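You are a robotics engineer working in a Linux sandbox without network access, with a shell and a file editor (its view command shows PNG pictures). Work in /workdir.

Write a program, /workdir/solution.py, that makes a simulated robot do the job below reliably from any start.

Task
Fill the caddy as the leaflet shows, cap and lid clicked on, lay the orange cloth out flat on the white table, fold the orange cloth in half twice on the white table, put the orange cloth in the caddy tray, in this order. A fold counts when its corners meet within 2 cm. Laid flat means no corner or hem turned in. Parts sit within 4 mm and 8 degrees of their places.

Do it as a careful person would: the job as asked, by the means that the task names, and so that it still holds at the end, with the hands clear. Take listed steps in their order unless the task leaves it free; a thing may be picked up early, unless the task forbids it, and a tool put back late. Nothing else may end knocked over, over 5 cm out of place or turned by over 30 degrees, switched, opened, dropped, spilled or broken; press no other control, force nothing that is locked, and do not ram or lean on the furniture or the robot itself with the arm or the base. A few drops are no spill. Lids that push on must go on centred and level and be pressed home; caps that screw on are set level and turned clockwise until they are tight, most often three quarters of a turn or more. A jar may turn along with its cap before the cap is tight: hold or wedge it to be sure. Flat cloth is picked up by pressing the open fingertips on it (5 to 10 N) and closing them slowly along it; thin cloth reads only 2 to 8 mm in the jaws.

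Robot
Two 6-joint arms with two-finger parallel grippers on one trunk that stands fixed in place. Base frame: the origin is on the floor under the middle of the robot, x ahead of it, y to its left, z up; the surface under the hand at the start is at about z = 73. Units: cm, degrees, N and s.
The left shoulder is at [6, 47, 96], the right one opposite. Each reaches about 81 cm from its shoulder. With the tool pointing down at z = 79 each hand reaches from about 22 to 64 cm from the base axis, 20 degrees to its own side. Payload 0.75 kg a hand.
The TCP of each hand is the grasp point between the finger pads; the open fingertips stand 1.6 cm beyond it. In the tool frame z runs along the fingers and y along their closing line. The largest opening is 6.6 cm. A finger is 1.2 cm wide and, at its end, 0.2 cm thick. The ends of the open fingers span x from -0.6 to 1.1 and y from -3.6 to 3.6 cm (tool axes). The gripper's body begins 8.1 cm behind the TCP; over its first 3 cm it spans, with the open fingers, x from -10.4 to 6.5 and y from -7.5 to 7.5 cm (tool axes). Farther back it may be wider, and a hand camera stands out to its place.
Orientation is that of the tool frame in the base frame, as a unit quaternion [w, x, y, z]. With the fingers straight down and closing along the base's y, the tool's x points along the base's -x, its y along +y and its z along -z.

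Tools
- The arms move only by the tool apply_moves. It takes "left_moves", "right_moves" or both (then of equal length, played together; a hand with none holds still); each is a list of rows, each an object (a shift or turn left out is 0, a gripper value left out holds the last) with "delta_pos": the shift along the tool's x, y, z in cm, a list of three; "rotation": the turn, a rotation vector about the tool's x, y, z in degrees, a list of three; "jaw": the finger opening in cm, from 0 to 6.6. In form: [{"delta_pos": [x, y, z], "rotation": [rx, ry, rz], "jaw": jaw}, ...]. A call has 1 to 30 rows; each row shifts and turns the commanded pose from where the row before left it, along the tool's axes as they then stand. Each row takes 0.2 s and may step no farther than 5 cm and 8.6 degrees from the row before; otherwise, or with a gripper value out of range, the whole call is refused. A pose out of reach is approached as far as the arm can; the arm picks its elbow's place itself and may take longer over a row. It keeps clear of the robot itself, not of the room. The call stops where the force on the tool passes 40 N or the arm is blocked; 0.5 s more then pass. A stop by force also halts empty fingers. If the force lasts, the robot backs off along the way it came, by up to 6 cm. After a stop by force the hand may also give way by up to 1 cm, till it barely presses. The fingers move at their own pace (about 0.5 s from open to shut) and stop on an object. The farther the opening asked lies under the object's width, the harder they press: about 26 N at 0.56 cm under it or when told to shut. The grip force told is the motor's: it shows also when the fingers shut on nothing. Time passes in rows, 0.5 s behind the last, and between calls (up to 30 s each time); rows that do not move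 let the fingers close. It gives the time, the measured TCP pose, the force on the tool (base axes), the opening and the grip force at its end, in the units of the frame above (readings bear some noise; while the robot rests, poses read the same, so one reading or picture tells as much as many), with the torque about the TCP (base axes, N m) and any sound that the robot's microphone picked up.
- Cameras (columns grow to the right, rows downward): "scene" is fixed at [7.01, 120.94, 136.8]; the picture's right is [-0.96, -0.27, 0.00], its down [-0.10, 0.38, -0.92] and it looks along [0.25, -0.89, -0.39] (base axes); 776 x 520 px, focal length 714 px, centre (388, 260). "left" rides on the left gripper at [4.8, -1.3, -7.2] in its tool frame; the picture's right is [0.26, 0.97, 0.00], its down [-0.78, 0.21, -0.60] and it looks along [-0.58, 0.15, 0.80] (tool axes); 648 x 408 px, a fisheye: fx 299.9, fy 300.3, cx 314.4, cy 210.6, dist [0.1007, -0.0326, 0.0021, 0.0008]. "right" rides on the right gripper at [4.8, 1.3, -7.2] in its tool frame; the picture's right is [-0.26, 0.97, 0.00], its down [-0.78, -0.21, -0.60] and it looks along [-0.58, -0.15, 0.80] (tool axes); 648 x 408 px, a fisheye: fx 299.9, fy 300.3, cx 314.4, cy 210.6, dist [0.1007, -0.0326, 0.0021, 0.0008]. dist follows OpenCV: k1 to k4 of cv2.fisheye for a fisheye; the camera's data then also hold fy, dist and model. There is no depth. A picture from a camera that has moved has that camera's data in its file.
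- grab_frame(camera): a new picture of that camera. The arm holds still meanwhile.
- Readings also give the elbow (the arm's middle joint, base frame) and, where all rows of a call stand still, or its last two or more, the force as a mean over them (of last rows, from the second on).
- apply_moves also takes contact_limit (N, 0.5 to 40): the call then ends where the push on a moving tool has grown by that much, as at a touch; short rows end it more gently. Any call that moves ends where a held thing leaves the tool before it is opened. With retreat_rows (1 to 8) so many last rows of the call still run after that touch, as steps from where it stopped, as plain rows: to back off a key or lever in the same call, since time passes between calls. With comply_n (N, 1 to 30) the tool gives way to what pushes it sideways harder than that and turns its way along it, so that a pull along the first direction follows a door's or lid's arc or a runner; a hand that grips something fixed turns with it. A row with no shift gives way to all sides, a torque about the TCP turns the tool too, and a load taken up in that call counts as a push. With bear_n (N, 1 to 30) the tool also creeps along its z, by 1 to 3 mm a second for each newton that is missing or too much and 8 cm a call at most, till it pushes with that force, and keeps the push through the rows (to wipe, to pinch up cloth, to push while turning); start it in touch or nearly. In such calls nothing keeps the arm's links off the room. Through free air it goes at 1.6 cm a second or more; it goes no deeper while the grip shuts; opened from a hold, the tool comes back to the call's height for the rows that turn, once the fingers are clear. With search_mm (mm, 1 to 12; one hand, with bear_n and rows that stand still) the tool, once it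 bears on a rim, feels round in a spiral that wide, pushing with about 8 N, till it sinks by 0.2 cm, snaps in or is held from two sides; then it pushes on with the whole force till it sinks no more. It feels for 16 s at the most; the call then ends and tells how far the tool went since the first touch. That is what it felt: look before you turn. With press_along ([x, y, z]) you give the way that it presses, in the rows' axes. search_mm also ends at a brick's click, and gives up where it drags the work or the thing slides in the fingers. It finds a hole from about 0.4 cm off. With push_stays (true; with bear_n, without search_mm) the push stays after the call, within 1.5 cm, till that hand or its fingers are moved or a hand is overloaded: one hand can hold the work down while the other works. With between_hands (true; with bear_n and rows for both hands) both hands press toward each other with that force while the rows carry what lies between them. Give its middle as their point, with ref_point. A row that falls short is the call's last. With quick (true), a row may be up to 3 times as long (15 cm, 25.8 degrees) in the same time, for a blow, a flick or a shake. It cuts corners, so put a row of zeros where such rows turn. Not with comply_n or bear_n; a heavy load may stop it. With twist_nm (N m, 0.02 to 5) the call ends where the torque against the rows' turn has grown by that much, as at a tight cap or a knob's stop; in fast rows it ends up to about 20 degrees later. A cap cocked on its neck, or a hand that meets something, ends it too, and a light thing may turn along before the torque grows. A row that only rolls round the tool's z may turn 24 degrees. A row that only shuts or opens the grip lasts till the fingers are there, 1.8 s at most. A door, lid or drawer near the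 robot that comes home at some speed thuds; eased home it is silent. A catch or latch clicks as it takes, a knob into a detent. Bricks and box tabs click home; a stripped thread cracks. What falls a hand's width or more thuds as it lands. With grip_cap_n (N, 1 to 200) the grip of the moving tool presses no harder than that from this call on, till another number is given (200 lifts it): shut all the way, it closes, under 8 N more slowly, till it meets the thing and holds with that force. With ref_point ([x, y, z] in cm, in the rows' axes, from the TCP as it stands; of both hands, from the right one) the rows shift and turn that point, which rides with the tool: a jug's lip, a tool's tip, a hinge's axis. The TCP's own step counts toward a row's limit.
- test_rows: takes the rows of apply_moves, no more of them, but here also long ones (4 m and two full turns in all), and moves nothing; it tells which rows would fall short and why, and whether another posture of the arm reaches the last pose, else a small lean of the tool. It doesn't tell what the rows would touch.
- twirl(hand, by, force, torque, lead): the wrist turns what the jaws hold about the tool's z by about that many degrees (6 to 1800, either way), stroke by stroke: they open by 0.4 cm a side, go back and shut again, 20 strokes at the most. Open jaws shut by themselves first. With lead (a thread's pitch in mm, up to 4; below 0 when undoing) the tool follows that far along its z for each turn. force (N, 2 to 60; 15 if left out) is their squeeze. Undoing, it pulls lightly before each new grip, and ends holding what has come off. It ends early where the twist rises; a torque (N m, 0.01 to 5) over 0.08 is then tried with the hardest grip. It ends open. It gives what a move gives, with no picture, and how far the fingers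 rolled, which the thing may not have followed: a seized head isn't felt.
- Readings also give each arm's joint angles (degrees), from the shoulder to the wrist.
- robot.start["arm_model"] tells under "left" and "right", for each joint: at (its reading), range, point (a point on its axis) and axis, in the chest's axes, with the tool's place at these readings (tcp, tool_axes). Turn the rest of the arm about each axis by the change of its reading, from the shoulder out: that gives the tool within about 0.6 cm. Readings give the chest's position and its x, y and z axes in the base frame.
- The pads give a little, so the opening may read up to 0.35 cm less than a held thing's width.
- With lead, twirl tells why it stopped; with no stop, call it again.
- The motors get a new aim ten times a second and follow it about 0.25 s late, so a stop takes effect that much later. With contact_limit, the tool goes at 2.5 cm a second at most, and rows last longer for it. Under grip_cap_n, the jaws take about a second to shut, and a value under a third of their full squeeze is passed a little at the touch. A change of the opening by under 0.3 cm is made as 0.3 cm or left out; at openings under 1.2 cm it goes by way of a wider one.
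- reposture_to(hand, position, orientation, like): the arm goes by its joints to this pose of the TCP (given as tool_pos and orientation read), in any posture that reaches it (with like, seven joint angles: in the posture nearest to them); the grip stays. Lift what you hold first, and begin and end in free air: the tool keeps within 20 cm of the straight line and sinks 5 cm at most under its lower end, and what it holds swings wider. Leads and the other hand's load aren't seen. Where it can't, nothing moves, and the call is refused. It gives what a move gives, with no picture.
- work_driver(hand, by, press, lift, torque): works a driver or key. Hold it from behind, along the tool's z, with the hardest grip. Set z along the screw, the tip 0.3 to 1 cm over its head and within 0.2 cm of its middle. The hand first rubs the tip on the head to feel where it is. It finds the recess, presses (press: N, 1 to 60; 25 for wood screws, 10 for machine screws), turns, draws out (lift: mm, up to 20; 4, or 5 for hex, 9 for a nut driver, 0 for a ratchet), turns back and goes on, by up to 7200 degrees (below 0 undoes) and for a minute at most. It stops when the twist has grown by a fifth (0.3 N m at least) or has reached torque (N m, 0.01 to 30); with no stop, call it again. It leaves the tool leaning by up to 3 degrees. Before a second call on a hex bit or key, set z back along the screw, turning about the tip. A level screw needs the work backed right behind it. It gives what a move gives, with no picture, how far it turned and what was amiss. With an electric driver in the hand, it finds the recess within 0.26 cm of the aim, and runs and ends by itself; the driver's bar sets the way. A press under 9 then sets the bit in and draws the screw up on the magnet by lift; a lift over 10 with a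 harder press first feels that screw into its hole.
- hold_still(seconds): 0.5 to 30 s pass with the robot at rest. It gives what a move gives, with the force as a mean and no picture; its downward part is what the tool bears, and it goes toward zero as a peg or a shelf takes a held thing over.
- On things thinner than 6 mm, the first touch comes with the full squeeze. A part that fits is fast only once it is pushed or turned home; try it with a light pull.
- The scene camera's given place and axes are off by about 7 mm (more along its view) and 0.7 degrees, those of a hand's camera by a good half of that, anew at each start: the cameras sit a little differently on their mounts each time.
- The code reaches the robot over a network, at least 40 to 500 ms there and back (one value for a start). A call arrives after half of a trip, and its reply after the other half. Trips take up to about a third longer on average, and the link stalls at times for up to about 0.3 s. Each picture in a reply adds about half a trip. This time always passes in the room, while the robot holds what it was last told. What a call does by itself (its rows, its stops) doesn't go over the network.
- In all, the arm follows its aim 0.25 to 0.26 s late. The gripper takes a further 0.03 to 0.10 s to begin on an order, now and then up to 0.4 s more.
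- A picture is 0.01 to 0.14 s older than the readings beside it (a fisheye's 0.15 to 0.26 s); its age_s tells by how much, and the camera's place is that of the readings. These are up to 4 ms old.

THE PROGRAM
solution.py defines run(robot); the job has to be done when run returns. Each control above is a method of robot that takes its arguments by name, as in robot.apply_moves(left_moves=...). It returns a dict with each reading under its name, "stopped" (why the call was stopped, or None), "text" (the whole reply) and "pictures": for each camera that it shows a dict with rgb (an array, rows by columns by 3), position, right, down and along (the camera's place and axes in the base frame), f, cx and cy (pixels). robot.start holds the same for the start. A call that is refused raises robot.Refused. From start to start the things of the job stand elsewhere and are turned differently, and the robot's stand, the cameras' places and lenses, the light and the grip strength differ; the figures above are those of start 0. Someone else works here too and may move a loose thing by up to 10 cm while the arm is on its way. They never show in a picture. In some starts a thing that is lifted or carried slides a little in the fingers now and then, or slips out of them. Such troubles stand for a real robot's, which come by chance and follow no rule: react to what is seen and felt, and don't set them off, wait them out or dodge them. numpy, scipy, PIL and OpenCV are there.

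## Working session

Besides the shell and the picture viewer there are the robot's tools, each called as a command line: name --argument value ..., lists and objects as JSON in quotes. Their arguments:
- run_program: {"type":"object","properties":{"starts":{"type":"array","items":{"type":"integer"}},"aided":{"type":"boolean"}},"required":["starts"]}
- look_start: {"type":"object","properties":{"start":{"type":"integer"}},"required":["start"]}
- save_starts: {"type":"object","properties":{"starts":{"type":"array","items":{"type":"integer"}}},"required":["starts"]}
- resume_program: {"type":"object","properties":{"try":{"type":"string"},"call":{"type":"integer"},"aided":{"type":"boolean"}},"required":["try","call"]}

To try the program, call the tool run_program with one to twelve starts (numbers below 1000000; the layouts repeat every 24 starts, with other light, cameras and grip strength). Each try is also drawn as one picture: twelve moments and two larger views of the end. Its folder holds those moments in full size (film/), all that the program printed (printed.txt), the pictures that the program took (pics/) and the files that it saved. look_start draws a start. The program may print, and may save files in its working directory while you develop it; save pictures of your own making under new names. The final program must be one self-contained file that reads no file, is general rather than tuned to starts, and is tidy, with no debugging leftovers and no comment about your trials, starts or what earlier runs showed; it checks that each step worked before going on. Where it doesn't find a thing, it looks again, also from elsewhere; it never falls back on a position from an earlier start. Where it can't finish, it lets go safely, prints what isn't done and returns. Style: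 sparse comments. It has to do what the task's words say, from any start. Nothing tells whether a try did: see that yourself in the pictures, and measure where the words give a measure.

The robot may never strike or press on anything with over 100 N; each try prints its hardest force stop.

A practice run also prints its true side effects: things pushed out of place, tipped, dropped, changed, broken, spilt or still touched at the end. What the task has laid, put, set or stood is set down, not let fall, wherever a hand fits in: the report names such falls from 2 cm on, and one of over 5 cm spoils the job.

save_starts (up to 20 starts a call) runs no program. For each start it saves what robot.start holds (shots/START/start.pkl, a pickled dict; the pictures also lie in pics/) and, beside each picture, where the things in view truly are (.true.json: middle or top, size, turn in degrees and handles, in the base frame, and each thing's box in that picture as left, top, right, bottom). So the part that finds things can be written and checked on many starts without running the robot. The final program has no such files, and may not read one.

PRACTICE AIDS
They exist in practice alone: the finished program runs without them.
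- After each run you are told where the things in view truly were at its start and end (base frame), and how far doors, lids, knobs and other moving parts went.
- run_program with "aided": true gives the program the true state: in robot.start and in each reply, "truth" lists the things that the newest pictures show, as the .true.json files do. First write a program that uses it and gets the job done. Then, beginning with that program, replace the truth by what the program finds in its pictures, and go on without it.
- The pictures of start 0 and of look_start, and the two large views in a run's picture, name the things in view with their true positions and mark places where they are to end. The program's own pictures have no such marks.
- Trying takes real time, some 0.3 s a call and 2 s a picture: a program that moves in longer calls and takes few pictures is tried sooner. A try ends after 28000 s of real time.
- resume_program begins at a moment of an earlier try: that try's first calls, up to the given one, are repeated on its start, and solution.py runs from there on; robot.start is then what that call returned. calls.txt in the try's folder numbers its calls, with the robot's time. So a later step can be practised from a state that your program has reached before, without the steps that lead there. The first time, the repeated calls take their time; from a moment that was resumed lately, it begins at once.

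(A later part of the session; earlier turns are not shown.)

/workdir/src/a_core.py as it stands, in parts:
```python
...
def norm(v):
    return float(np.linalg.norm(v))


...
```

```bash
cd /workdir && for s in 2 4 8 9 17; do echo "=== $s"; awk '/FLAT/{f=1} f{print} /FOLD1/{if(f) exit}' runs/038_start$s/notes.txt | cut -c1-250 | grep -v STOP; grep -B1 FLAT runs/038_start$s/notes.txt | head -1 | cut -c1-140; done; cat tmp/mr.py tmp/sv.py
```

```text
=== 2
FLAT 1708
327   Hem l 0 corner [58.2 15.1] off [-1.1  0.3  0.6] yaw -81 skew 10 pitch 16 op 3.65 depth 2.76 inset 1.03 level 0.42 margin 0.6 GAP 0.2
327   Hem r 0 corner [ 58.4 -11.4] off [-0.4  0.4  0.5] yaw 79 skew -10 pitch 24 op 3.4 depth 2.3 inset 2.07 level 0.42 margin 1.0 GAP 0.23
329    land l target [31.7 16. ] seen (array([31.5, 16.5]), 93) L [40.8 15.  82.9] 0.20 R [40.7 -9.2 82.8] 0.16 | [31.5 16.8 73.1] [41.1 14.4 82.4] [40.7 -9.6 83.8] [ 33.1 -11.   73.1]
330    land r target [ 32.2 -11.3] seen (array([ 33.1, -10.9]), 93) L [40.8 15.  82.9] 0.20 R [40.7 -9.2 82.8] 0.16 | [31.5 16.8 73.1] [41.1 14.4 82.4] [40.7 -9.6 83.8] [ 33.1 -11.   73.1]
332    land l target [31.5 16.5] seen (array([31.6, 16.6]), 94) L [37.  15.7 79.1] 0.20 R [37.8 -8.6 79.5] 0.16 | [31.5 16.8 73.1] [37.2 15.  78.7] [37.6 -9.1 80.5] [ 33.2 -10.9  73.1]
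333    land r target [ 33.1 -10.9] seen (array([ 33.1, -10.7]), 93) L [37.  15.7 79.1] 0.20 R [37.8 -8.6 79.5] 0.16 | [31.5 16.8 73.1] [37.2 15.  78.7] [37.6 -9.1 80.5] [ 33.2 -10.9  73.1]
336    down [array([33.9, 15.6, 74.6]), array([35. , -8.7, 74.6])] L [33.3 15.7 74.5] 0.20 R [34.5 -8.6 74.3] 0.16 | [30.9 17.  73.1] [33.4 15.  74. ] [34.2 -9.1 75.3] [ 33.2 -10.7  73.1]
340    landed | [30.9 16.8 73.2] [32.5 14.2 74.7] [ 31.6 -10.2  74. ] [ 32.9 -11.   73.2]
341    landed | [30.9 16.8 73.2] [32.5 14.2 74.7] [ 31.6 -10.2  74. ] [ 32.9 -11.   73.2]
343 SURVEY 13 area 0.5 open 0.49 [ 30.9  16.8  73.2  32.5  14.2  74.7  31.6 -10.2  74.   32.9 -11.   73.2] [ 1.7  3.4 24.4 25.2 27.  27.9] 
FOLD1 [1.7 3.4]
317 SURVEY 12 area 1.04 open 0.98 [ 31.3  16.3  73.1  58.   15.6  73.1  58.6 -11.2  73.1  31.7 -11.4  73.1] [26.7 26.8 26.9 27.7 37.7 38.7] 
=== 4
FLAT 1516
251   Hem l 0 corner [53.  23.5] off [-0.4 -0.5  0.5] yaw -90 skew 0 pitch 0 op 3.4 depth 2.19 inset 1.92 level 0.36 margin 1.1 GAP 0.42
251   Hem r 0 corner [51.9 -3.6] off [-0.2  1.1  1.2] yaw 80 skew -10 pitch 24 op 3.75 depth 2.05 inset 2.85 level 1.09 margin 1.4 GAP 0.18
253    land l target [28.  23.7] seen (array([27.5, 23.1]), 95) L [37.  21.7 84.4] 0.16 R [36.7 -0.7 84.2] 0.16 | [36.1 23.1 86.3] [27.1 23.2 73.1] [28.6 -4.  73.4] [36.6  0.5 85.1]
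254    land r target [28.1 -3.6] seen (array([28.1, -2.7]), 101) L [37.  21.7 84.4] 0.16 R [36.7 -0.7 84.2] 0.16 | [36.1 23.1 86.3] [27.1 23.2 73.1] [28.6 -4.  73.4] [36.6  0.5 85.1]
256    land l target [27.5 23.1] seen (array([27.2, 23.7]), 93) L [33.1 21.  79.2] 0.16 R [33.3  0.4 79.7] 0.16 | [32.2 22.2 81. ] [27.1 23.2 73.1] [28.6 -4.  73.4] [33.   1.6 80.6]
257    land r target [28.1 -2.7] seen (array([28.1, -2.5]), 102) L [33.1 21.  79.2] 0.16 R [33.3  0.4 79.7] 0.16 | [32.2 22.2 81. ] [27.1 23.2 73.1] [28.6 -4.  73.4] [33.   1.6 80.5]
260    down [array([29. , 21.8, 74.6]), array([29.7,  0.3, 75.3])] L [29.1 21.9 74. ] 0.16 R [29.7  0.6 75. ] 0.16 | [28.4 23.  75.7] [26.1 23.3 73.1] [28.6 -4.  73.4] [29.5  1.7 75.9]
264    landed | [27.  23.3 73.3] [26.1 23.3 73.1] [28.6 -4.  73.4] [27.8  0.8 73.8]
265    landed | [27.  23.3 73.3] [26.1 23.3 73.1] [28.6 -4.  73.4] [27.8  0.8 73.8]
267 SURVEY 12 area 0.52 open 0.50 [27.  23.3 73.3 26.1 23.3 73.1 28.6 -4.  73.4 27.8  0.8 73.8] [ 0.9  4.9 22.5 22.6 27.3 27.4] 
FOLD1 [0.9 4.9]
241 SURVEY 11 area 1.0 open 0.95 [52.  23.2 74.  26.4 23.6 73.1 27.  -3.7 73.4 51.5 -3.4 74.4] [24.5 25.6 26.6 27.3 36.7 36.9] sides [27.2 2
=== 8
FLAT 1153
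162    repin [-0.85 -0.01] 1.85 | 
167    repin [-1.3  -0.01] 2.3 | 
175   Hem l 0 corner [54.3 13.9] off [ 0.1 -0.8  0. ] yaw -89 skew 0 pitch 4 op 3.35 depth 2.41 inset 1.55 level -0.05 margin 0.95 GAP 0.17
175   Hem r 0 corner [ 53.4 -12.2] off [1.3 0.5 0.8] yaw 91 skew 0 pitch 12 op 3.5 depth 1.9 inset 1.53 level 0.7 margin 1.5 GAP 0.24
177    land l target [28.4 13.9] seen (array([28.5, 11.6]), 94) L [37.5 12.8 83.2] 0.17 R [ 36.3 -11.2  84.2] 0.21 | [37.1 14.3 84.2] [28.5 12.4 73.2] [ 30.7 -15.   73.1] [ 36.3 -12.   84.9]
178    land r target [ 28.  -12.9] seen None L [37.5 12.8 83.2] 0.17 R [ 36.3 -11.2  84.2] 0.21 | [37.1 14.3 84.2] [28.5 12.4 73.2] [ 30.7 -15.   73.1] [ 36.3 -12.   84.9]
180    land l target [28.5 11.6] seen (array([28.5, 11.5]), 94) L [33.9 11.1 78.6] 0.17 R [ 32.6 -11.5  79.3] 0.21 | [33.4 12.6 79.5] [28.5 12.4 73.2] [ 30.7 -15.   73.1] [ 32.6 -12.4  79.9]
181    land r target [ 28.  -12.9] seen None L [33.9 11.1 78.6] 0.17 R [ 32.6 -11.5  79.3] 0.21 | [33.4 12.6 79.5] [28.5 12.4 73.2] [ 30.6 -15.   73.1] [ 32.6 -12.5  79.9]
184    down [array([30.6, 10. , 74.1]), array([ 29.5, -11.4,  74.9])] L [30.  10.3 73.6] 0.17 R [ 29.2 -11.6  74.3] 0.21 | [29.6 12.  74.6] [27.8 11.  73.1] [ 30.2 -14.6  73.1] [ 29.3 -12.6  75. ]
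188    landed | [27.6 12.2 74.2] [27.7 11.5 73.1] [ 30.7 -15.2  73.1] [ 27.5 -13.3  73.8]
189    landed | [27.6 12.2 74.2] [27.7 11.5 73.1] [ 30.7 -15.2  73.1] [ 27.5 -13.3  73.8]
192 SURVEY 9 area 0.52 open 0.50 [ 27.6  12.2  74.2  27.7  11.5  73.1  30.7 -15.2  73.1  27.5 -13.3  73.8] [ 1.3  3.8 24.8 25.5 26.9 27.6] 
FOLD1 [1.3 3.8]
153 SURVEY 8 area 1.03 open 0.95 [ 54.1  14.2  73.2  27.2  14.5  73.3  26.7 -13.   73.1  52.4 -12.9  74.4] [25.7 26.9 27.2 27.5 37.2 38.6] s
=== 9
FLAT 1793
220   Hem l 0 corner [52.6 13.9] off [-0.7 -0.   0.1] yaw -87 skew 0 pitch 0 op 3.4 depth 2.61 inset 1.29 level -0.09 margin 0.7 GAP 0.18
220   Hem r 0 corner [ 51.3 -12.3] off [-1.3 -0.2  0.6] yaw 93 skew 0 pitch 16 op 3.85 depth 2.72 inset 1.22 level 0.54 margin 0.7 GAP 0.22
222    land l target [28.  14.3] seen (array([26.9, 14. ]), 95) L [37.  13.3 83.8] 0.18 R [ 36.6 -11.3  84. ] 0.16 | [36.8 14.3 83.6] [ 36.6 -11.   83.3] [ 25.8 -12.4  73.1] [26.8 14.3 73.9]
223    land r target [ 28.5 -12.7] seen (array([ 26.2, -11.9]), 90) L [37.  13.3 83.8] 0.18 R [ 36.6 -11.3  84. ] 0.16 | [36.8 14.3 83.6] [ 36.6 -11.   83.3] [ 25.8 -12.4  73.1] [26.8 14.3 73.9]
225    land l target [26.9 14. ] seen (array([27.1, 13.9]), 97) L [32.5 13.2 79.1] 0.18 R [ 31.7 -10.8  79.4] 0.16 | [32.3 14.4 78.9] [ 31.7 -10.7  78.7] [ 25.8 -12.5  73.1] [26.8 14.3 73.9]
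226    land r target [ 26.2 -11.9] seen (array([ 26. , -11.5]), 91) L [32.5 13.2 79.1] 0.18 R [ 31.7 -10.8  79.4] 0.16 | [32.3 14.4 78.9] [ 31.7 -10.7  78.7] [ 25.8 -12.5  73.1] [26.8 14.3 73.9]
229    down [array([29.4, 12.7, 74.1]), array([ 28.3, -10.2,  74.7])] L [29.4 12.7 74. ] 0.18 R [ 28.3 -10.4  74.5] 0.16 | [29.3 13.8 73.8] [ 28.4 -10.3  73.9] [ 25.7 -12.5  73.1] [26.9 14.4 73.9]
233    landed | [28.5 14.  75. ] [ 27.4 -10.2  74.3] [ 25.7 -12.5  73.1] [26.8 14.4 73.8]
234    landed | [28.5 14.  75. ] [ 27.4 -10.2  74.3] [ 25.7 -12.5  73.1] [26.8 14.4 73.8]
236 SURVEY 10 area 0.52 open 0.50 [ 28.5  14.   75.   27.4 -10.2  74.3  25.7 -12.5  73.1  26.8  14.4  73.8] [ 2.1  3.1 24.2 24.6 26.7 26.9] 
FOLD1 [2.1 3.1]
210 SURVEY 9 area 1.03 open 0.96 [ 52.6  13.7  73.1  51.3 -11.1  73.3  25.1 -13.3  73.1  25.6  13.7  73.9] [24.8 26.3 27.  27.  35.7 38.5] s
=== 17
FLAT 919
130   Hem l 0 corner [53.1 23. ] off [-0.3 -1.2 -0.2] yaw -89 skew 0 pitch 0 op 3.6 depth 2.38 inset 2.09 level -0.28 margin 0.95 GAP 0.26
130   Hem r 0 corner [53.4 -3. ] off [0.1 0.9 0.8] yaw 81 skew -10 pitch 28 op 3.45 depth 2.47 inset 1.95 level 0.61 margin 0.9 GAP 0.26
132    land l target [28.  22.9] seen (array([28.1, 22.8]), 93) L [37.1 20.8 82.2] 0.16 R [37.4 -1.3 82.3] 0.19 | [36.1 23.4 82.3] [37.2 -2.  81.9] [27.5 -3.8 73.1] [28.6 23.3 74.2]
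133    land r target [28.3 -4.1] seen (array([28. , -3.8]), 95) L [37.1 20.8 82.2] 0.16 R [37.4 -1.3 82.3] 0.19 | [36.1 23.4 82.3] [37.2 -2.  81.9] [27.5 -3.8 73.1] [28.6 23.3 74.2]
135    land l target [28.1 22.8] seen (array([28.6, 22.6]), 96) L [34.  20.3 78.4] 0.16 R [33.7 -1.  78.9] 0.19 | [32.9 23.2 78.5] [33.5 -1.7 78.6] [27.4 -3.8 73.1] [28.6 23.3 74.2]
136    land r target [28.  -3.8] seen (array([27.7, -3.7]), 93) L [34.  20.3 78.4] 0.16 R [33.7 -1.  78.9] 0.19 | [32.9 23.2 78.5] [33.5 -1.7 78.6] [27.4 -3.8 73.1] [28.6 23.3 74.2]
139    down [array([30.6, 20.5, 73.9]), array([29.7, -1.7, 74.8])] L [30.8 20.4 73.6] 0.13 R [29.8 -1.1 75.4] 0.19 | [29.8 23.2 74.2] [29.5 -1.8 74.9] [26.4 -3.9 73.1] [28.8 23.2 74.2]
143    landed | [29.9 23.4 73.3] [28.7 -2.  74.5] [26.4 -3.9 73.1] [28.9 23.2 74.2]
144    landed | [29.9 23.4 73.3] [28.7 -2.  74.5] [26.4 -3.9 73.1] [28.9 23.2 74.2]
146 SURVEY 6 area 0.52 open 0.50 [29.9 23.4 73.3 28.7 -2.  74.5 26.4 -3.9 73.1 28.9 23.2 74.2] [ 1.4  3.3 25.2 25.5 27.2 27.5] 
FOLD1 [1.4 3.3]
120 SURVEY 5 area 0.97 open 0.92 [52.8 23.1 74.6 52.2 -2.5 73.1 27.  -4.1 73.1 27.4 23.1 74.2] [25.3 25.4 25.7 27.2 35.7 37.5] sides [27.  2
import sys; sys.path.insert(0,'/workdir/tmp')
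from dev import *
# usage: mr.py cols scale crop|- run:n,lo-hi  (pictures by logged call number)
cols,sc,crop=int(sys.argv[1]),float(sys.argv[2]),sys.argv[3]; ims=[]
for a in sys.argv[4:]:
    run,ns=a.split(':'); d='runs/'+run
    G=[e for e in log(d) if e[1]=='grab_frame']
    files=sorted([f for f in glob.glob(d+'/pics/*.png') if not os.path.basename(f).startswith('000')],key=lambda f:int(os.path.basename(f).split('_')[0]))
    files=files[len(files)-len(G):]; calls=[e[0] for e in G]
    for n in ns.split(','):
        if '-' in n: lo,hi=map(int,n.split('-')); ks=[k for k,c in enumerate(calls) if lo<=c<=hi]
        else: ks=[int(np.argmin([abs(c-int(n)) for c in calls]))]
        for k in ks:
            im=cv2.imread(files[k])
            if 'scene' in files[k]: im=cv2.resize(im[100:406,150:636],(648,408))
            if crop!='-':
                x0,y0,x1,y1=map(int,crop.split(',')); im=im[y0:y1,x0:x1]
            im=np.ascontiguousarray(np.clip((im/255.)**0.85*262,0,255).astype(np.uint8)); cv2.putText(im,run.split('start')[-1]+':'+str(calls[k])+files[k].split('_')[-1][0],(5,20),0,.7,(0,160,0),2); ims.append(im)
mont(ims,'tmp/m.png',cols,sc)
import sys,glob,cv2,numpy as np
# usage: sv.py scale maxcols run...   one row of surveys per run
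sc=float(sys.argv[1]); mc=int(sys.argv[2]); rows=[]
for r in sys.argv[3:]:
    lo,hi=0,99
    if ':' in r: r,x=r.split(':'); lo,hi=map(int,x.split('-'))
    fs=sorted(glob.glob('runs/'+r+'/s[0-9][0-9].png'))[lo:hi]
    ims=[cv2.resize(cv2.imread(f),None,fx=sc,fy=sc,interpolation=cv2.INTER_AREA) for f in fs]
    for k in range(0,len(ims),mc):
        part=ims[k:k+mc]; rows.append(np.hstack(part+[np.zeros_like(ims[0])]*(mc-len(part))))
w=max(r.shape[1] for r in rows)
cv2.imwrite('tmp/m.png',np.vstack([np.pad(r,((0,2),(0,w-r.shape[1]),(0,0))) for r in rows]))
```

```bash
cd /workdir && python tmp/mr.py 4 0.75 - 038_start4:241-267 038_start9:210-236 && cp tmp/m.png tmp/m1.png && python tmp/sv.py 0.62 10 038_start2:0-10 038_start3:0-10 038_start4:0-10 038_start5 038_start7 038_start16:0-10 038_start36:0-10
```

```text
(no output)
```

View /workdir/tmp/m1.png

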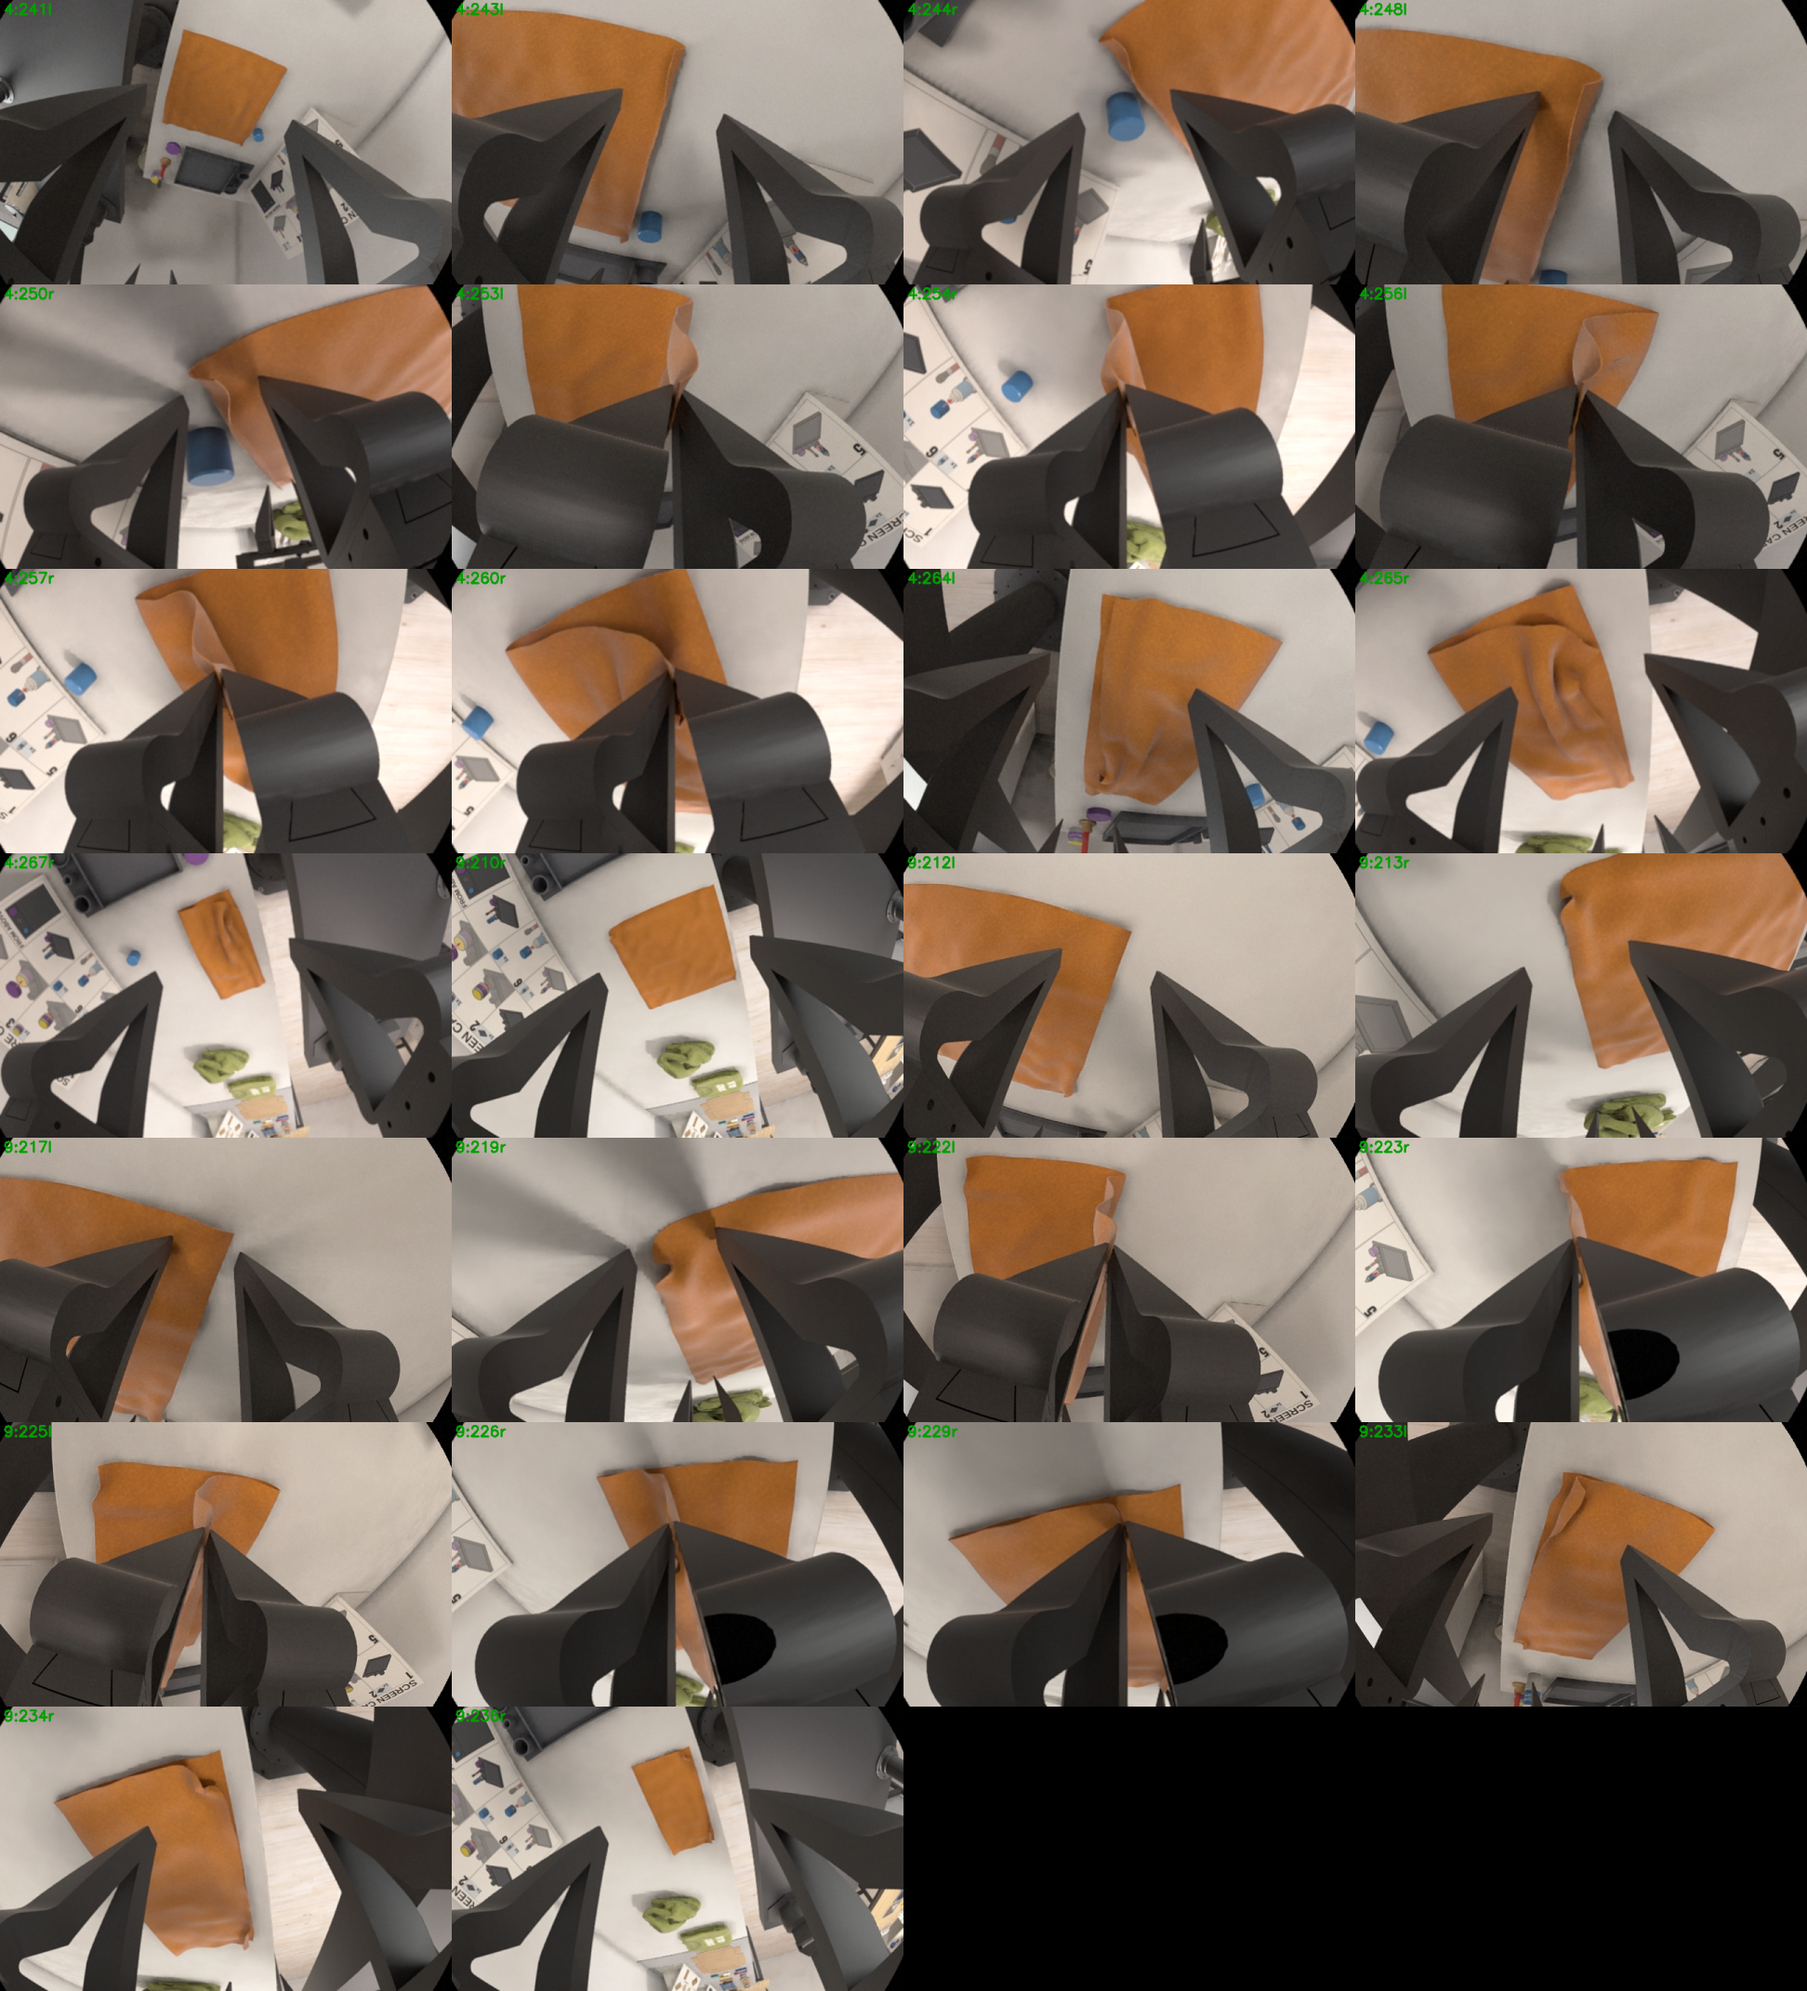

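View /workdir/tmp/m.png

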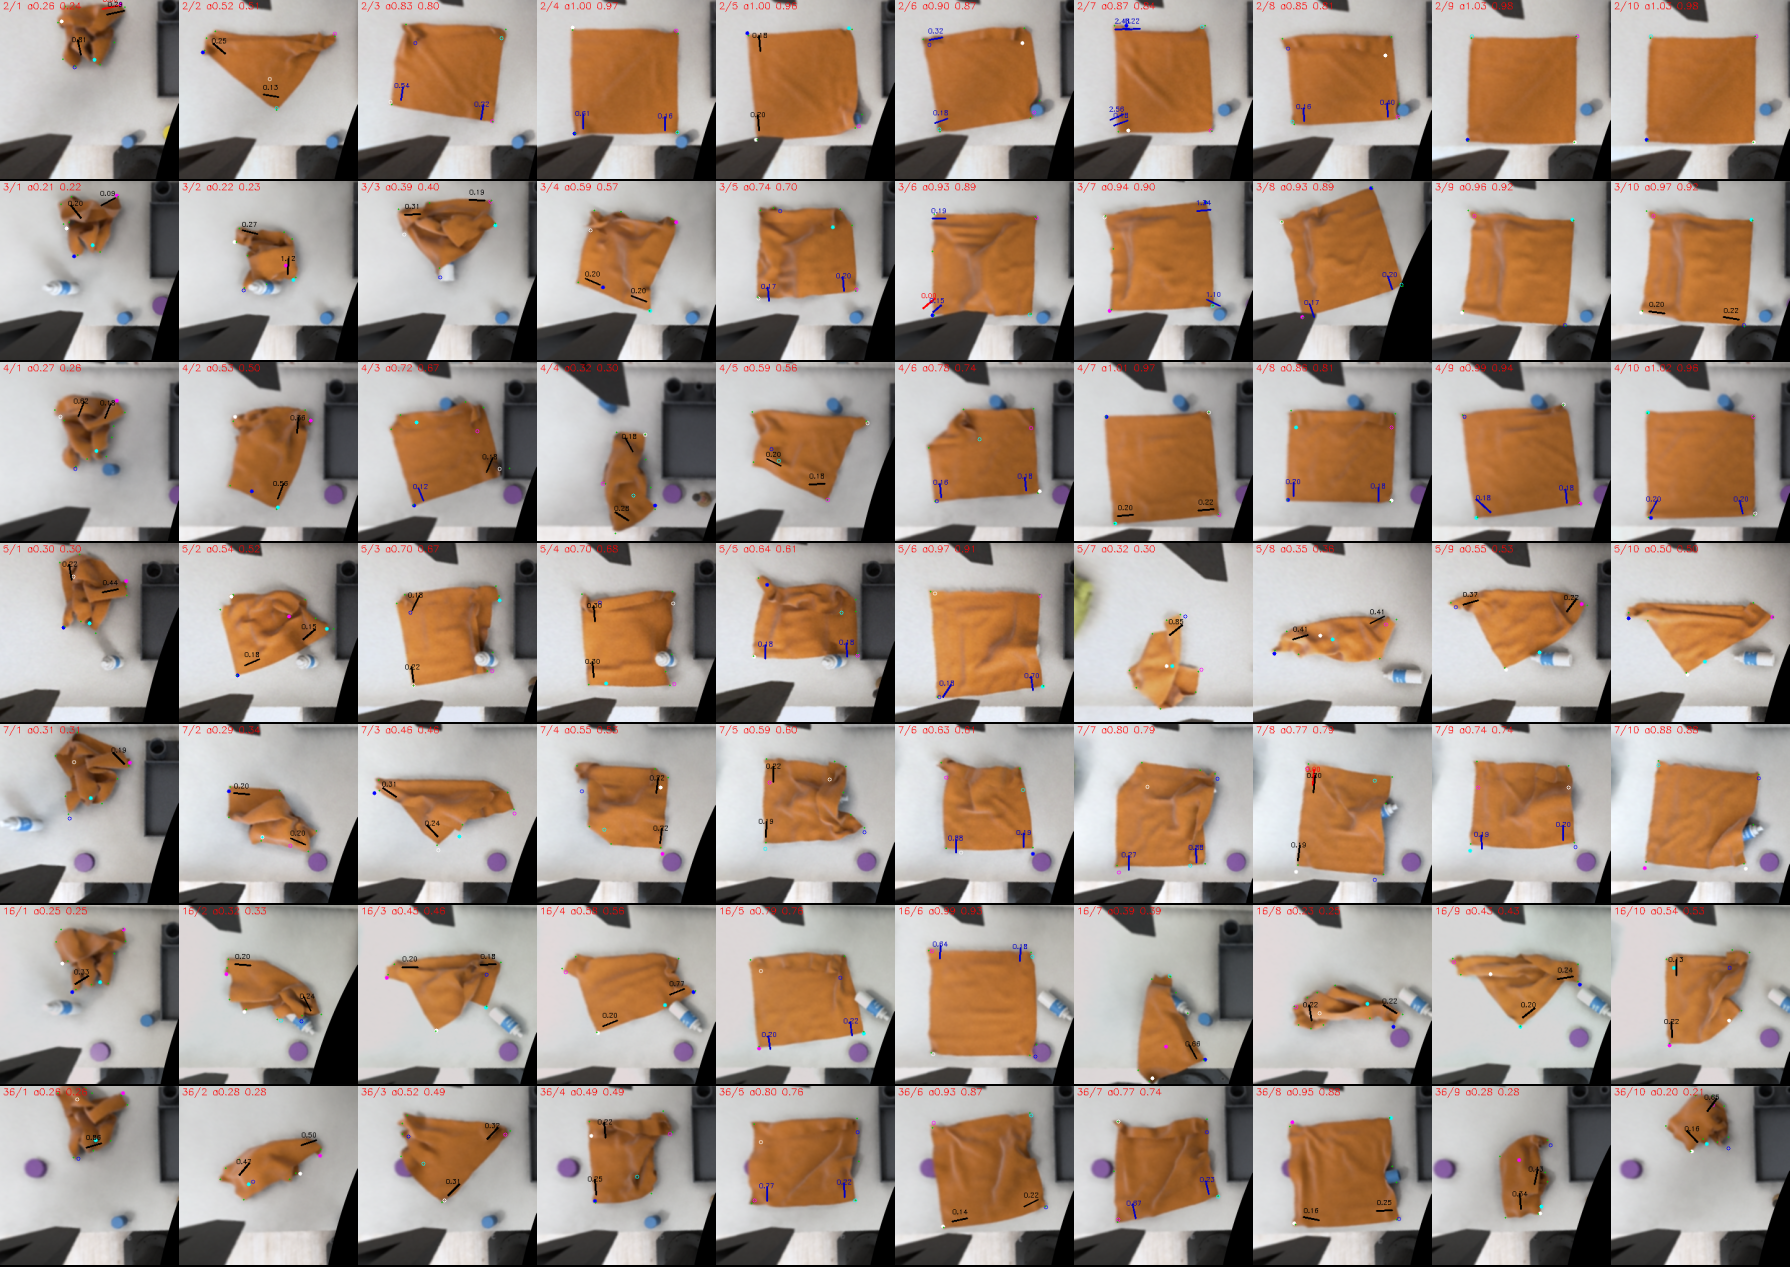

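```bash
cd /workdir && cat > tmp/hs.py <<'E'
import sys,re,glob,numpy as np
num=lambda s:[float(x) for x in re.findall(r'-?\d+\.?\d*',s)]
rows=[]
for d in sorted(glob.glob('runs/%s_start*'%sys.argv[1]), key=lambda d:int(d.split('start')[-1])):
    g={};hang=None;prev=None;var=''
    for l in open(d+'/notes.txt'):
        w=l.split()
        if w and w[0]=='VARIANT': var=w[1][1]
        if len(w)>1 and w[1]=='Hem':
            f=lambda k:float(w[w.index(k)+1]); g[w[2]]=dict(call=w[0],c=np.array(num(l.split('corner')[1].split('off')[0])),**{k:f(k) for k in('yaw','skew','pitch','depth','inset','margin','GAP')})
        elif len(w)>1 and w[1]=='Pinch': g.pop(w[2],None)
        elif len(w)>1 and w[1]=='hang':
            a,b=l.split('|'); n=num(a.split('hang')[1]); 
            if len(n)==8 and len(num(b))==12: hang=dict(l=np.array(n[:4]),r=np.array(n[4:])),np.array(num(b)).reshape(4,3)
        elif 'SURVEY' in l and 'open' in l:
            C=np.array(num(l.split('open')[1])[1:13]).reshape(4,3)
            if hang and prev is not None:
                for s,h in g.items():
                    i=np.argmin(np.linalg.norm(prev[:,:2]-h['c'],axis=1)); o=hang[1][i]-hang[0][s][:3]; o[1]*=1 if s=='l' else -1
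                    if np.linalg.norm(o)>6: continue
                    nb=sorted(np.linalg.norm(C[[(i+1)%4,(i-1)%4]]-C[i],axis=1)); dg=np.linalg.norm(C[(i+2)%4]-C[i])
                    pre=np.linalg.norm(prev[i,:2]-h['c'])
                    rows.append((h['inset'],'%3s:%3s %s v%s pre %.1f z%.1f | yaw %4d sk %3d pi %3d dep %.1f ins %.1f mar %.1f gap %.2f/%.2f | hang dx %4.1f out %4.1f up %4.1f | z %.1f sides %.1f %.1f diag %.1f'%(d.split('start')[-1],h['call'],s,var,pre,prev[i,2]-73.1,h['yaw'],h['skew'],h['pitch'],h['depth'],h['inset'],h['margin'],h['GAP'],hang[0][s][3],*o,C[i,2]-73.1,*nb,dg)))
            g={};hang=None;prev=C
for r in sorted(rows): print(r[1])
E
python tmp/hs.py 038
```

```text
  3:206 l v0 pre 1.5 z0.0 | yaw  -72 sk   0 pi   0 dep 2.0 ins 1.1 mar 1.1 gap 0.17/0.15 | hang dx  0.2 out  2.2 up  0.6 | z 1.7 sides 25.3 25.3 diag 36.6
  3:272 l v0 pre 1.9 z0.0 | yaw  -92 sk   0 pi   0 dep 1.4 ins 1.1 mar 1.6 gap 0.26/0.19 | hang dx  0.0 out  2.4 up  0.5 | z 0.8 sides 24.9 26.1 diag 37.1
  3:138 r v0 pre 1.0 z0.0 | yaw   40 sk  40 pi  28 dep 2.5 ins 1.3 mar 0.5 gap 0.15/0.15 | hang dx -1.5 out -1.9 up  2.2 | z 0.0 sides 26.3 26.7 diag 37.3
  0:166 r v0 pre 1.2 z0.0 | yaw  -84 sk   0 pi  20 dep 2.3 ins 1.3 mar 0.9 gap 0.20/0.20 | hang dx -0.8 out  1.0 up -0.5 | z 1.2 sides 25.2 26.0 diag 37.4
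  8:141 l v0 pre 0.3 z0.6 | yaw  -69 sk   0 pi   0 dep 2.6 ins 1.4 mar 0.7 gap 0.17/0.17 | hang dx  0.1 out  0.8 up  1.4 | z 0.1 sides 26.9 27.2 diag 38.6
  8:141 r v0 pre 0.3 z0.5 | yaw  111 sk   0 pi  16 dep 3.0 ins 1.4 mar 0.3 gap 0.28/0.17 | hang dx  0.3 out  0.6 up -0.4 | z 1.3 sides 25.7 27.2 diag 37.2
  0:221 l v0 pre 1.5 z1.0 | yaw  -99 sk   0 pi   0 dep 2.8 ins 1.4 mar 0.8 gap 0.16/0.16 | hang dx -0.2 out  0.6 up  0.7 | z 0.7 sides 25.5 26.4 diag 36.4
  2:197 r v1 pre 2.6 z0.1 | yaw   22 sk  20 pi  32 dep 1.8 ins 1.4 mar 0.7 gap 0.18/0.16 | hang dx -0.9 out -1.1 up -3.9 | z 0.0 sides 16.1 25.2 diag 29.4
  9:198 r v1 pre 2.5 z0.4 | yaw   83 sk   0 pi  24 dep 2.1 ins 1.4 mar 0.9 gap 0.16/0.16 | hang dx  0.1 out -0.0 up -1.0 | z 0.2 sides 24.8 26.3 diag 35.7
  0:166 l v0 pre 0.4 z0.0 | yaw  -84 sk   0 pi   4 dep 2.2 ins 1.4 mar 1.1 gap 0.24/0.16 | hang dx -0.3 out  0.6 up  0.0 | z 1.0 sides 25.8 26.0 diag 36.0
  9:190 l v1 pre 1.6 z1.0 | yaw  -97 sk   0 pi   0 dep 1.5 ins 1.4 mar 1.6 gap 0.16/0.16 | hang dx  0.0 out  1.2 up  2.1 | z 0.0 sides 24.8 27.0 diag 38.5
  2:306 l v1 pre 4.4 z0.5 | yaw  -59 sk  30 pi  20 dep 0.9 ins 1.5 mar 0.1 gap 0.14/0.14 | hang dx  0.7 out -0.6 up -0.7 | z 0.0 sides 26.7 26.8 diag 37.7
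  2:109 l v1 pre 0.6 z0.1 | yaw  -89 sk   0 pi   0 dep 2.6 ins 1.5 mar 0.8 gap 0.61/0.16 | hang dx  0.1 out -0.6 up  0.9 | z 0.0 sides 26.3 27.6 diag 37.5
  0:241 r v0 pre 1.6 z0.8 | yaw   92 sk   0 pi   0 dep 1.7 ins 1.5 mar 1.4 gap 0.16/0.16 | hang dx -0.7 out  0.7 up  1.6 | z 0.8 sides 26.8 26.9 diag 38.0
  0:241 l v0 pre 0.5 z0.6 | yaw -118 sk -30 pi  12 dep 2.2 ins 1.6 mar 1.1 gap 0.16/0.16 | hang dx -0.2 out -0.1 up  1.5 | z 0.0 sides 26.9 27.4 diag 38.3
  3:105 r v0 pre 0.7 z0.2 | yaw   94 sk   0 pi  12 dep 2.8 ins 1.6 mar 0.5 gap 0.20/0.19 | hang dx -0.4 out  2.2 up -0.4 | z 1.3 sides 25.1 26.3 diag 36.8
  2: 87 l v1 pre 0.3 z0.3 | yaw  -99 sk   0 pi   0 dep 2.7 ins 1.6 mar 0.6 gap 0.54/0.16 | hang dx  0.1 out  0.8 up  1.5 | z 0.1 sides 26.6 27.4 diag 38.3
  2:306 r v1 pre 1.5 z0.3 | yaw   81 sk -10 pi  12 dep 3.0 ins 1.6 mar 0.5 gap 0.18/0.18 | hang dx  0.4 out  2.5 up  1.4 | z 0.0 sides 26.8 26.9 diag 38.7
 16:103 l v0 pre 0.6 z0.1 | yaw  -82 sk   0 pi   0 dep 2.2 ins 1.7 mar 1.1 gap 0.20/0.18 | hang dx  0.4 out  1.4 up  1.0 | z 0.5 sides 26.0 26.6 diag 38.1
  0:342 r v0 pre 1.1 z0.2 | yaw   91 sk   0 pi   0 dep 2.6 ins 1.7 mar 0.8 gap 0.16/0.16 | hang dx -0.6 out  1.4 up  0.4 | z 0.0 sides 26.1 27.1 diag 37.8
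 17: 89 r v1 pre 0.7 z0.8 | yaw   77 sk   0 pi  20 dep 2.5 ins 1.7 mar 0.8 gap 0.19/0.19 | hang dx -0.7 out  2.0 up  0.0 | z 0.8 sides 23.8 26.4 diag 37.2
 17:109 r v1 pre 0.9 z1.0 | yaw   98 sk  10 pi  12 dep 2.6 ins 1.7 mar 0.7 gap 0.22/0.19 | hang dx -0.2 out -0.0 up -0.5 | z 0.0 sides 25.3 25.7 diag 35.7
  2:231 l v1 pre 0.8 z0.4 | yaw  -87 sk   0 pi   0 dep 2.0 ins 1.7 mar 1.3 gap 0.16/0.16 | hang dx  0.0 out  1.7 up  1.2 | z 0.5 sides 26.8 27.1 diag 38.1
  7:151 r v1 pre 4.1 z0.5 | yaw  -89 sk   0 pi  -4 dep 2.3 ins 1.7 mar 1.0 gap 0.88/0.20 | hang dx -0.6 out -2.9 up  0.3 | z 0.2 sides 17.8 25.7 diag 31.2
  3:272 r v0 pre 0.8 z0.0 | yaw   88 sk   0 pi  20 dep 1.9 ins 1.7 mar 1.6 gap 0.17/0.15 | hang dx  0.0 out  0.5 up  0.2 | z 0.5 sides 24.9 26.6 diag 37.0
 16:223 l v0 pre 0.6 z0.1 | yaw  -32 sk  40 pi   0 dep 2.9 ins 1.8 mar 0.7 gap 0.22/0.15 | hang dx  0.1 out -0.7 up  2.2 | z 0.1 sides 24.6 27.0 diag 36.7
  4:140 l v1 pre 0.9 z0.2 | yaw  -85 sk   0 pi   0 dep 2.4 ins 1.8 mar 0.9 gap 0.16/0.16 | hang dx  0.2 out  1.3 up  1.3 | z 0.0 sides 26.4 27.7 diag 38.6
  4:181 l v1 pre 0.8 z0.0 | yaw  -91 sk   0 pi   0 dep 2.5 ins 1.8 mar 0.8 gap 0.20/0.20 | hang dx -0.2 out  0.5 up -0.1 | z 1.2 sides 25.8 26.2 diag 37.5
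  4:226 l v1 pre 1.1 z0.0 | yaw -119 sk -30 pi  16 dep 2.9 ins 1.8 mar 0.6 gap 0.20/0.20 | hang dx -0.1 out -0.5 up  0.3 | z 0.9 sides 25.6 26.6 diag 36.7
  7:131 l v1 pre 3.9 z0.3 | yaw   90 sk   0 pi   0 dep 2.5 ins 1.9 mar 0.7 gap 0.88/0.19 | hang dx -0.7 out -2.2 up -1.5 | z 0.2 sides 18.4 23.3 diag 23.1
  7:131 r v1 pre 1.4 z0.0 | yaw   90 sk   0 pi   4 dep 2.3 ins 1.9 mar 1.1 gap 0.19/0.19 | hang dx -1.1 out  1.4 up  1.4 | z 1.3 sides 18.4 23.5 diag 35.2
  2:231 r v1 pre 0.3 z0.3 | yaw   93 sk   0 pi  16 dep 2.2 ins 1.9 mar 1.1 gap 0.40/0.18 | hang dx  0.4 out  1.8 up  0.9 | z 0.3 sides 27.1 27.4 diag 39.0
  4:140 r v1 pre 0.7 z0.0 | yaw   95 sk   0 pi  12 dep 2.4 ins 1.9 mar 0.8 gap 0.18/0.18 | hang dx  0.4 out  1.3 up  0.4 | z 1.1 sides 26.4 26.5 diag 37.6
  2:153 l v1 pre 2.5 z1.6 | yaw -170 sk   0 pi   0 dep 2.1 ins 2.0 mar 1.0 gap 0.32/0.22 | hang dx  0.1 out -0.7 up  0.9 | z 0.0 sides 19.5 27.1 diag 34.7
  0: 82 l v0 pre 0.5 z0.0 | yaw  -96 sk   0 pi   0 dep 2.5 ins 2.0 mar 0.8 gap 0.96/0.88 | hang dx -0.5 out  2.3 up  1.8 | z 0.7 sides 27.0 27.0 diag 38.7
  7:198 r v1 pre 1.2 z0.6 | yaw   91 sk   0 pi  12 dep 2.4 ins 2.0 mar 0.8 gap 0.20/0.19 | hang dx -1.4 out  2.3 up  0.3 | z 1.3 sides 23.7 26.2 diag 37.5
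  3:130 l v0 pre 0.5 z0.0 | yaw -180 sk   0 pi   0 dep 2.5 ins 2.0 mar 0.7 gap 0.19/0.19 | hang dx -0.3 out  2.7 up -0.1 | z 1.3 sides 24.3 26.3 diag 36.0
 36:155 r v1 pre 0.6 z0.6 | yaw  105 sk   0 pi -16 dep 2.5 ins 2.0 mar 0.8 gap 0.23/0.20 | hang dx -0.1 out  0.8 up  1.5 | z 0.0 sides 25.4 26.1 diag 36.8
  4:205 r v1 pre 0.3 z0.0 | yaw   97 sk   0 pi   0 dep 2.6 ins 2.0 mar 0.7 gap 0.18/0.18 | hang dx  0.0 out  1.6 up -0.9 | z 1.3 sides 25.0 27.2 diag 37.1
  5:122 l v0 pre 0.0 z0.0 | yaw   91 sk   0 pi   0 dep 2.3 ins 2.0 mar 0.9 gap 0.18/0.15 | hang dx  0.1 out  1.3 up  1.8 | z 1.3 sides 26.8 27.1 diag 36.7
  0: 82 r v0 pre 0.7 z0.0 | yaw   84 sk   0 pi  16 dep 2.8 ins 2.1 mar 0.5 gap 0.20/0.20 | hang dx -0.8 out  1.5 up  0.0 | z 0.9 sides 25.5 27.0 diag 35.9
  4:205 l v1 pre 0.8 z0.0 | yaw  -43 sk  40 pi   0 dep 2.4 ins 2.1 mar 0.6 gap 0.18/0.18 | hang dx -0.8 out  1.7 up  1.9 | z 0.0 sides 27.2 27.2 diag 38.1
  3:105 l v0 pre 0.3 z0.7 | yaw  -86 sk   0 pi  12 dep 1.9 ins 2.1 mar 1.4 gap 0.17/0.17 | hang dx  0.2 out  1.7 up  1.6 | z 0.0 sides 26.3 26.4 diag 35.9
  3:206 r v0 pre 1.1 z0.4 | yaw  108 sk   0 pi  16 dep 1.9 ins 2.1 mar 0.9 gap 0.20/0.19 | hang dx  0.2 out  1.4 up  1.0 | z 0.0 sides 25.3 27.2 diag 37.1
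  0:342 l v0 pre 0.4 z0.0 | yaw  -89 sk   0 pi  16 dep 2.0 ins 2.2 mar 1.2 gap 0.16/0.16 | hang dx -0.3 out  2.1 up  0.3 | z 1.7 sides 25.3 26.1 diag 36.7
 16:103 r v0 pre 0.3 z0.1 | yaw   98 sk   0 pi  12 dep 2.3 ins 2.2 mar 1.1 gap 0.22/0.20 | hang dx -0.1 out  1.4 up -0.4 | z 1.8 sides 25.8 26.0 diag 35.9
  4:181 r v1 pre 0.3 z0.0 | yaw   89 sk   0 pi  16 dep 2.2 ins 2.2 mar 1.0 gap 0.18/0.18 | hang dx  0.5 out  1.1 up  0.8 | z 0.8 sides 25.8 26.0 diag 36.9
  2:109 r v1 pre 0.1 z0.4 | yaw   91 sk   0 pi  16 dep 2.4 ins 2.2 mar 0.9 gap 0.16/0.16 | hang dx  0.4 out -0.8 up  1.1 | z 0.0 sides 25.5 26.3 diag 37.5
  4:226 r v1 pre 0.4 z0.3 | yaw  101 sk  10 pi  16 dep 2.4 ins 2.2 mar 0.9 gap 0.20/0.20 | hang dx  0.5 out  1.1 up  0.3 | z 1.3 sides 24.5 26.6 diag 36.9
  7:198 l v1 pre 0.1 z0.0 | yaw  -89 sk   0 pi   0 dep 2.5 ins 2.2 mar 0.7 gap 0.19/0.19 | hang dx  0.2 out  1.8 up  2.0 | z 0.2 sides 26.2 26.7 diag 35.0
  2: 87 r v1 pre 0.2 z0.5 | yaw   81 sk   0 pi  16 dep 2.6 ins 2.2 mar 0.8 gap 0.22/0.22 | hang dx  0.3 out  1.1 up  0.8 | z 1.2 sides 26.2 26.6 diag 37.3
  0:221 r v0 pre 0.9 z0.0 | yaw   81 sk   0 pi  16 dep 2.4 ins 2.3 mar 0.9 gap 0.20/0.20 | hang dx  0.7 out  1.0 up -0.1 | z 0.2 sides 25.2 25.5 diag 37.3
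  5:122 r v0 pre 0.1 z0.3 | yaw   91 sk   0 pi  -4 dep 2.8 ins 2.3 mar 0.5 gap 0.18/0.18 | hang dx  0.0 out  2.3 up -0.3 | z 1.3 sides 23.3 27.1 diag 36.8
 17:109 l v1 pre 0.6 z0.0 | yaw  -92 sk   0 pi   0 dep 3.0 ins 2.5 mar 0.3 gap 0.22/0.22 | hang dx -0.2 out  3.1 up -0.3 | z 1.5 sides 25.4 25.7 diag 37.5
  7:151 l v1 pre 0.4 z1.6 | yaw  -89 sk   0 pi   4 dep 2.6 ins 2.5 mar 0.8 gap 0.27/0.22 | hang dx -0.2 out  1.7 up  0.3 | z 0.9 sides 17.8 27.0 diag 33.8
 16:127 r v0 pre 1.1 z1.8 | yaw   89 sk   0 pi   8 dep 2.7 ins 2.5 mar 0.7 gap 0.18/0.18 | hang dx -0.3 out  1.3 up  2.1 | z 0.4 sides 18.2 23.5 diag 28.5
 36:107 l v1 pre 0.1 z1.5 | yaw  -89 sk   0 pi   0 dep 2.2 ins 2.5 mar 1.4 gap 0.77/0.16 | hang dx  1.5 out  1.2 up  0.7 | z 0.2 sides 25.2 26.7 diag 36.1
 36:107 r v1 pre 0.4 z0.2 | yaw   91 sk   0 pi  16 dep 2.3 ins 2.6 mar 0.8 gap 0.22/0.20 | hang dx -0.2 out  0.6 up  1.1 | z 1.1 sides 24.0 25.2 diag 36.6
  2:153 r v1 pre 0.7 z0.8 | yaw   20 sk  10 pi  24 dep 2.1 ins 2.6 mar 1.1 gap 0.18/0.16 | hang dx  0.4 out -0.1 up  1.0 | z 0.8 sides 19.5 26.8 diag 32.8
  2:197 l v1 pre 1.7 z0.0 | yaw -178 sk   0 pi -16 dep 2.1 ins 3.2 mar 0.8 gap 0.22/0.20 | hang dx -1.0 out  0.9 up -2.1 | z 1.1 sides 18.8 25.2 diag 33.3
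 36:155 l v1 pre 0.3 z0.8 | yaw  105 sk   0 pi  -4 dep 1.7 ins 3.5 mar 1.6 gap 0.67/0.16 | hang dx  1.4 out  1.2 up  0.7 | z 0.0 sides 25.4 26.1 diag 37.2
 17: 89 l v1 pre 0.5 z0.5 | yaw -103 sk   0 pi   0 dep 2.7 ins 3.6 mar 0.1 gap 0.19/0.16 | hang dx -0.9 out  2.9 up  0.2 | z 1.1 sides 26.4 26.4 diag 35.6
```

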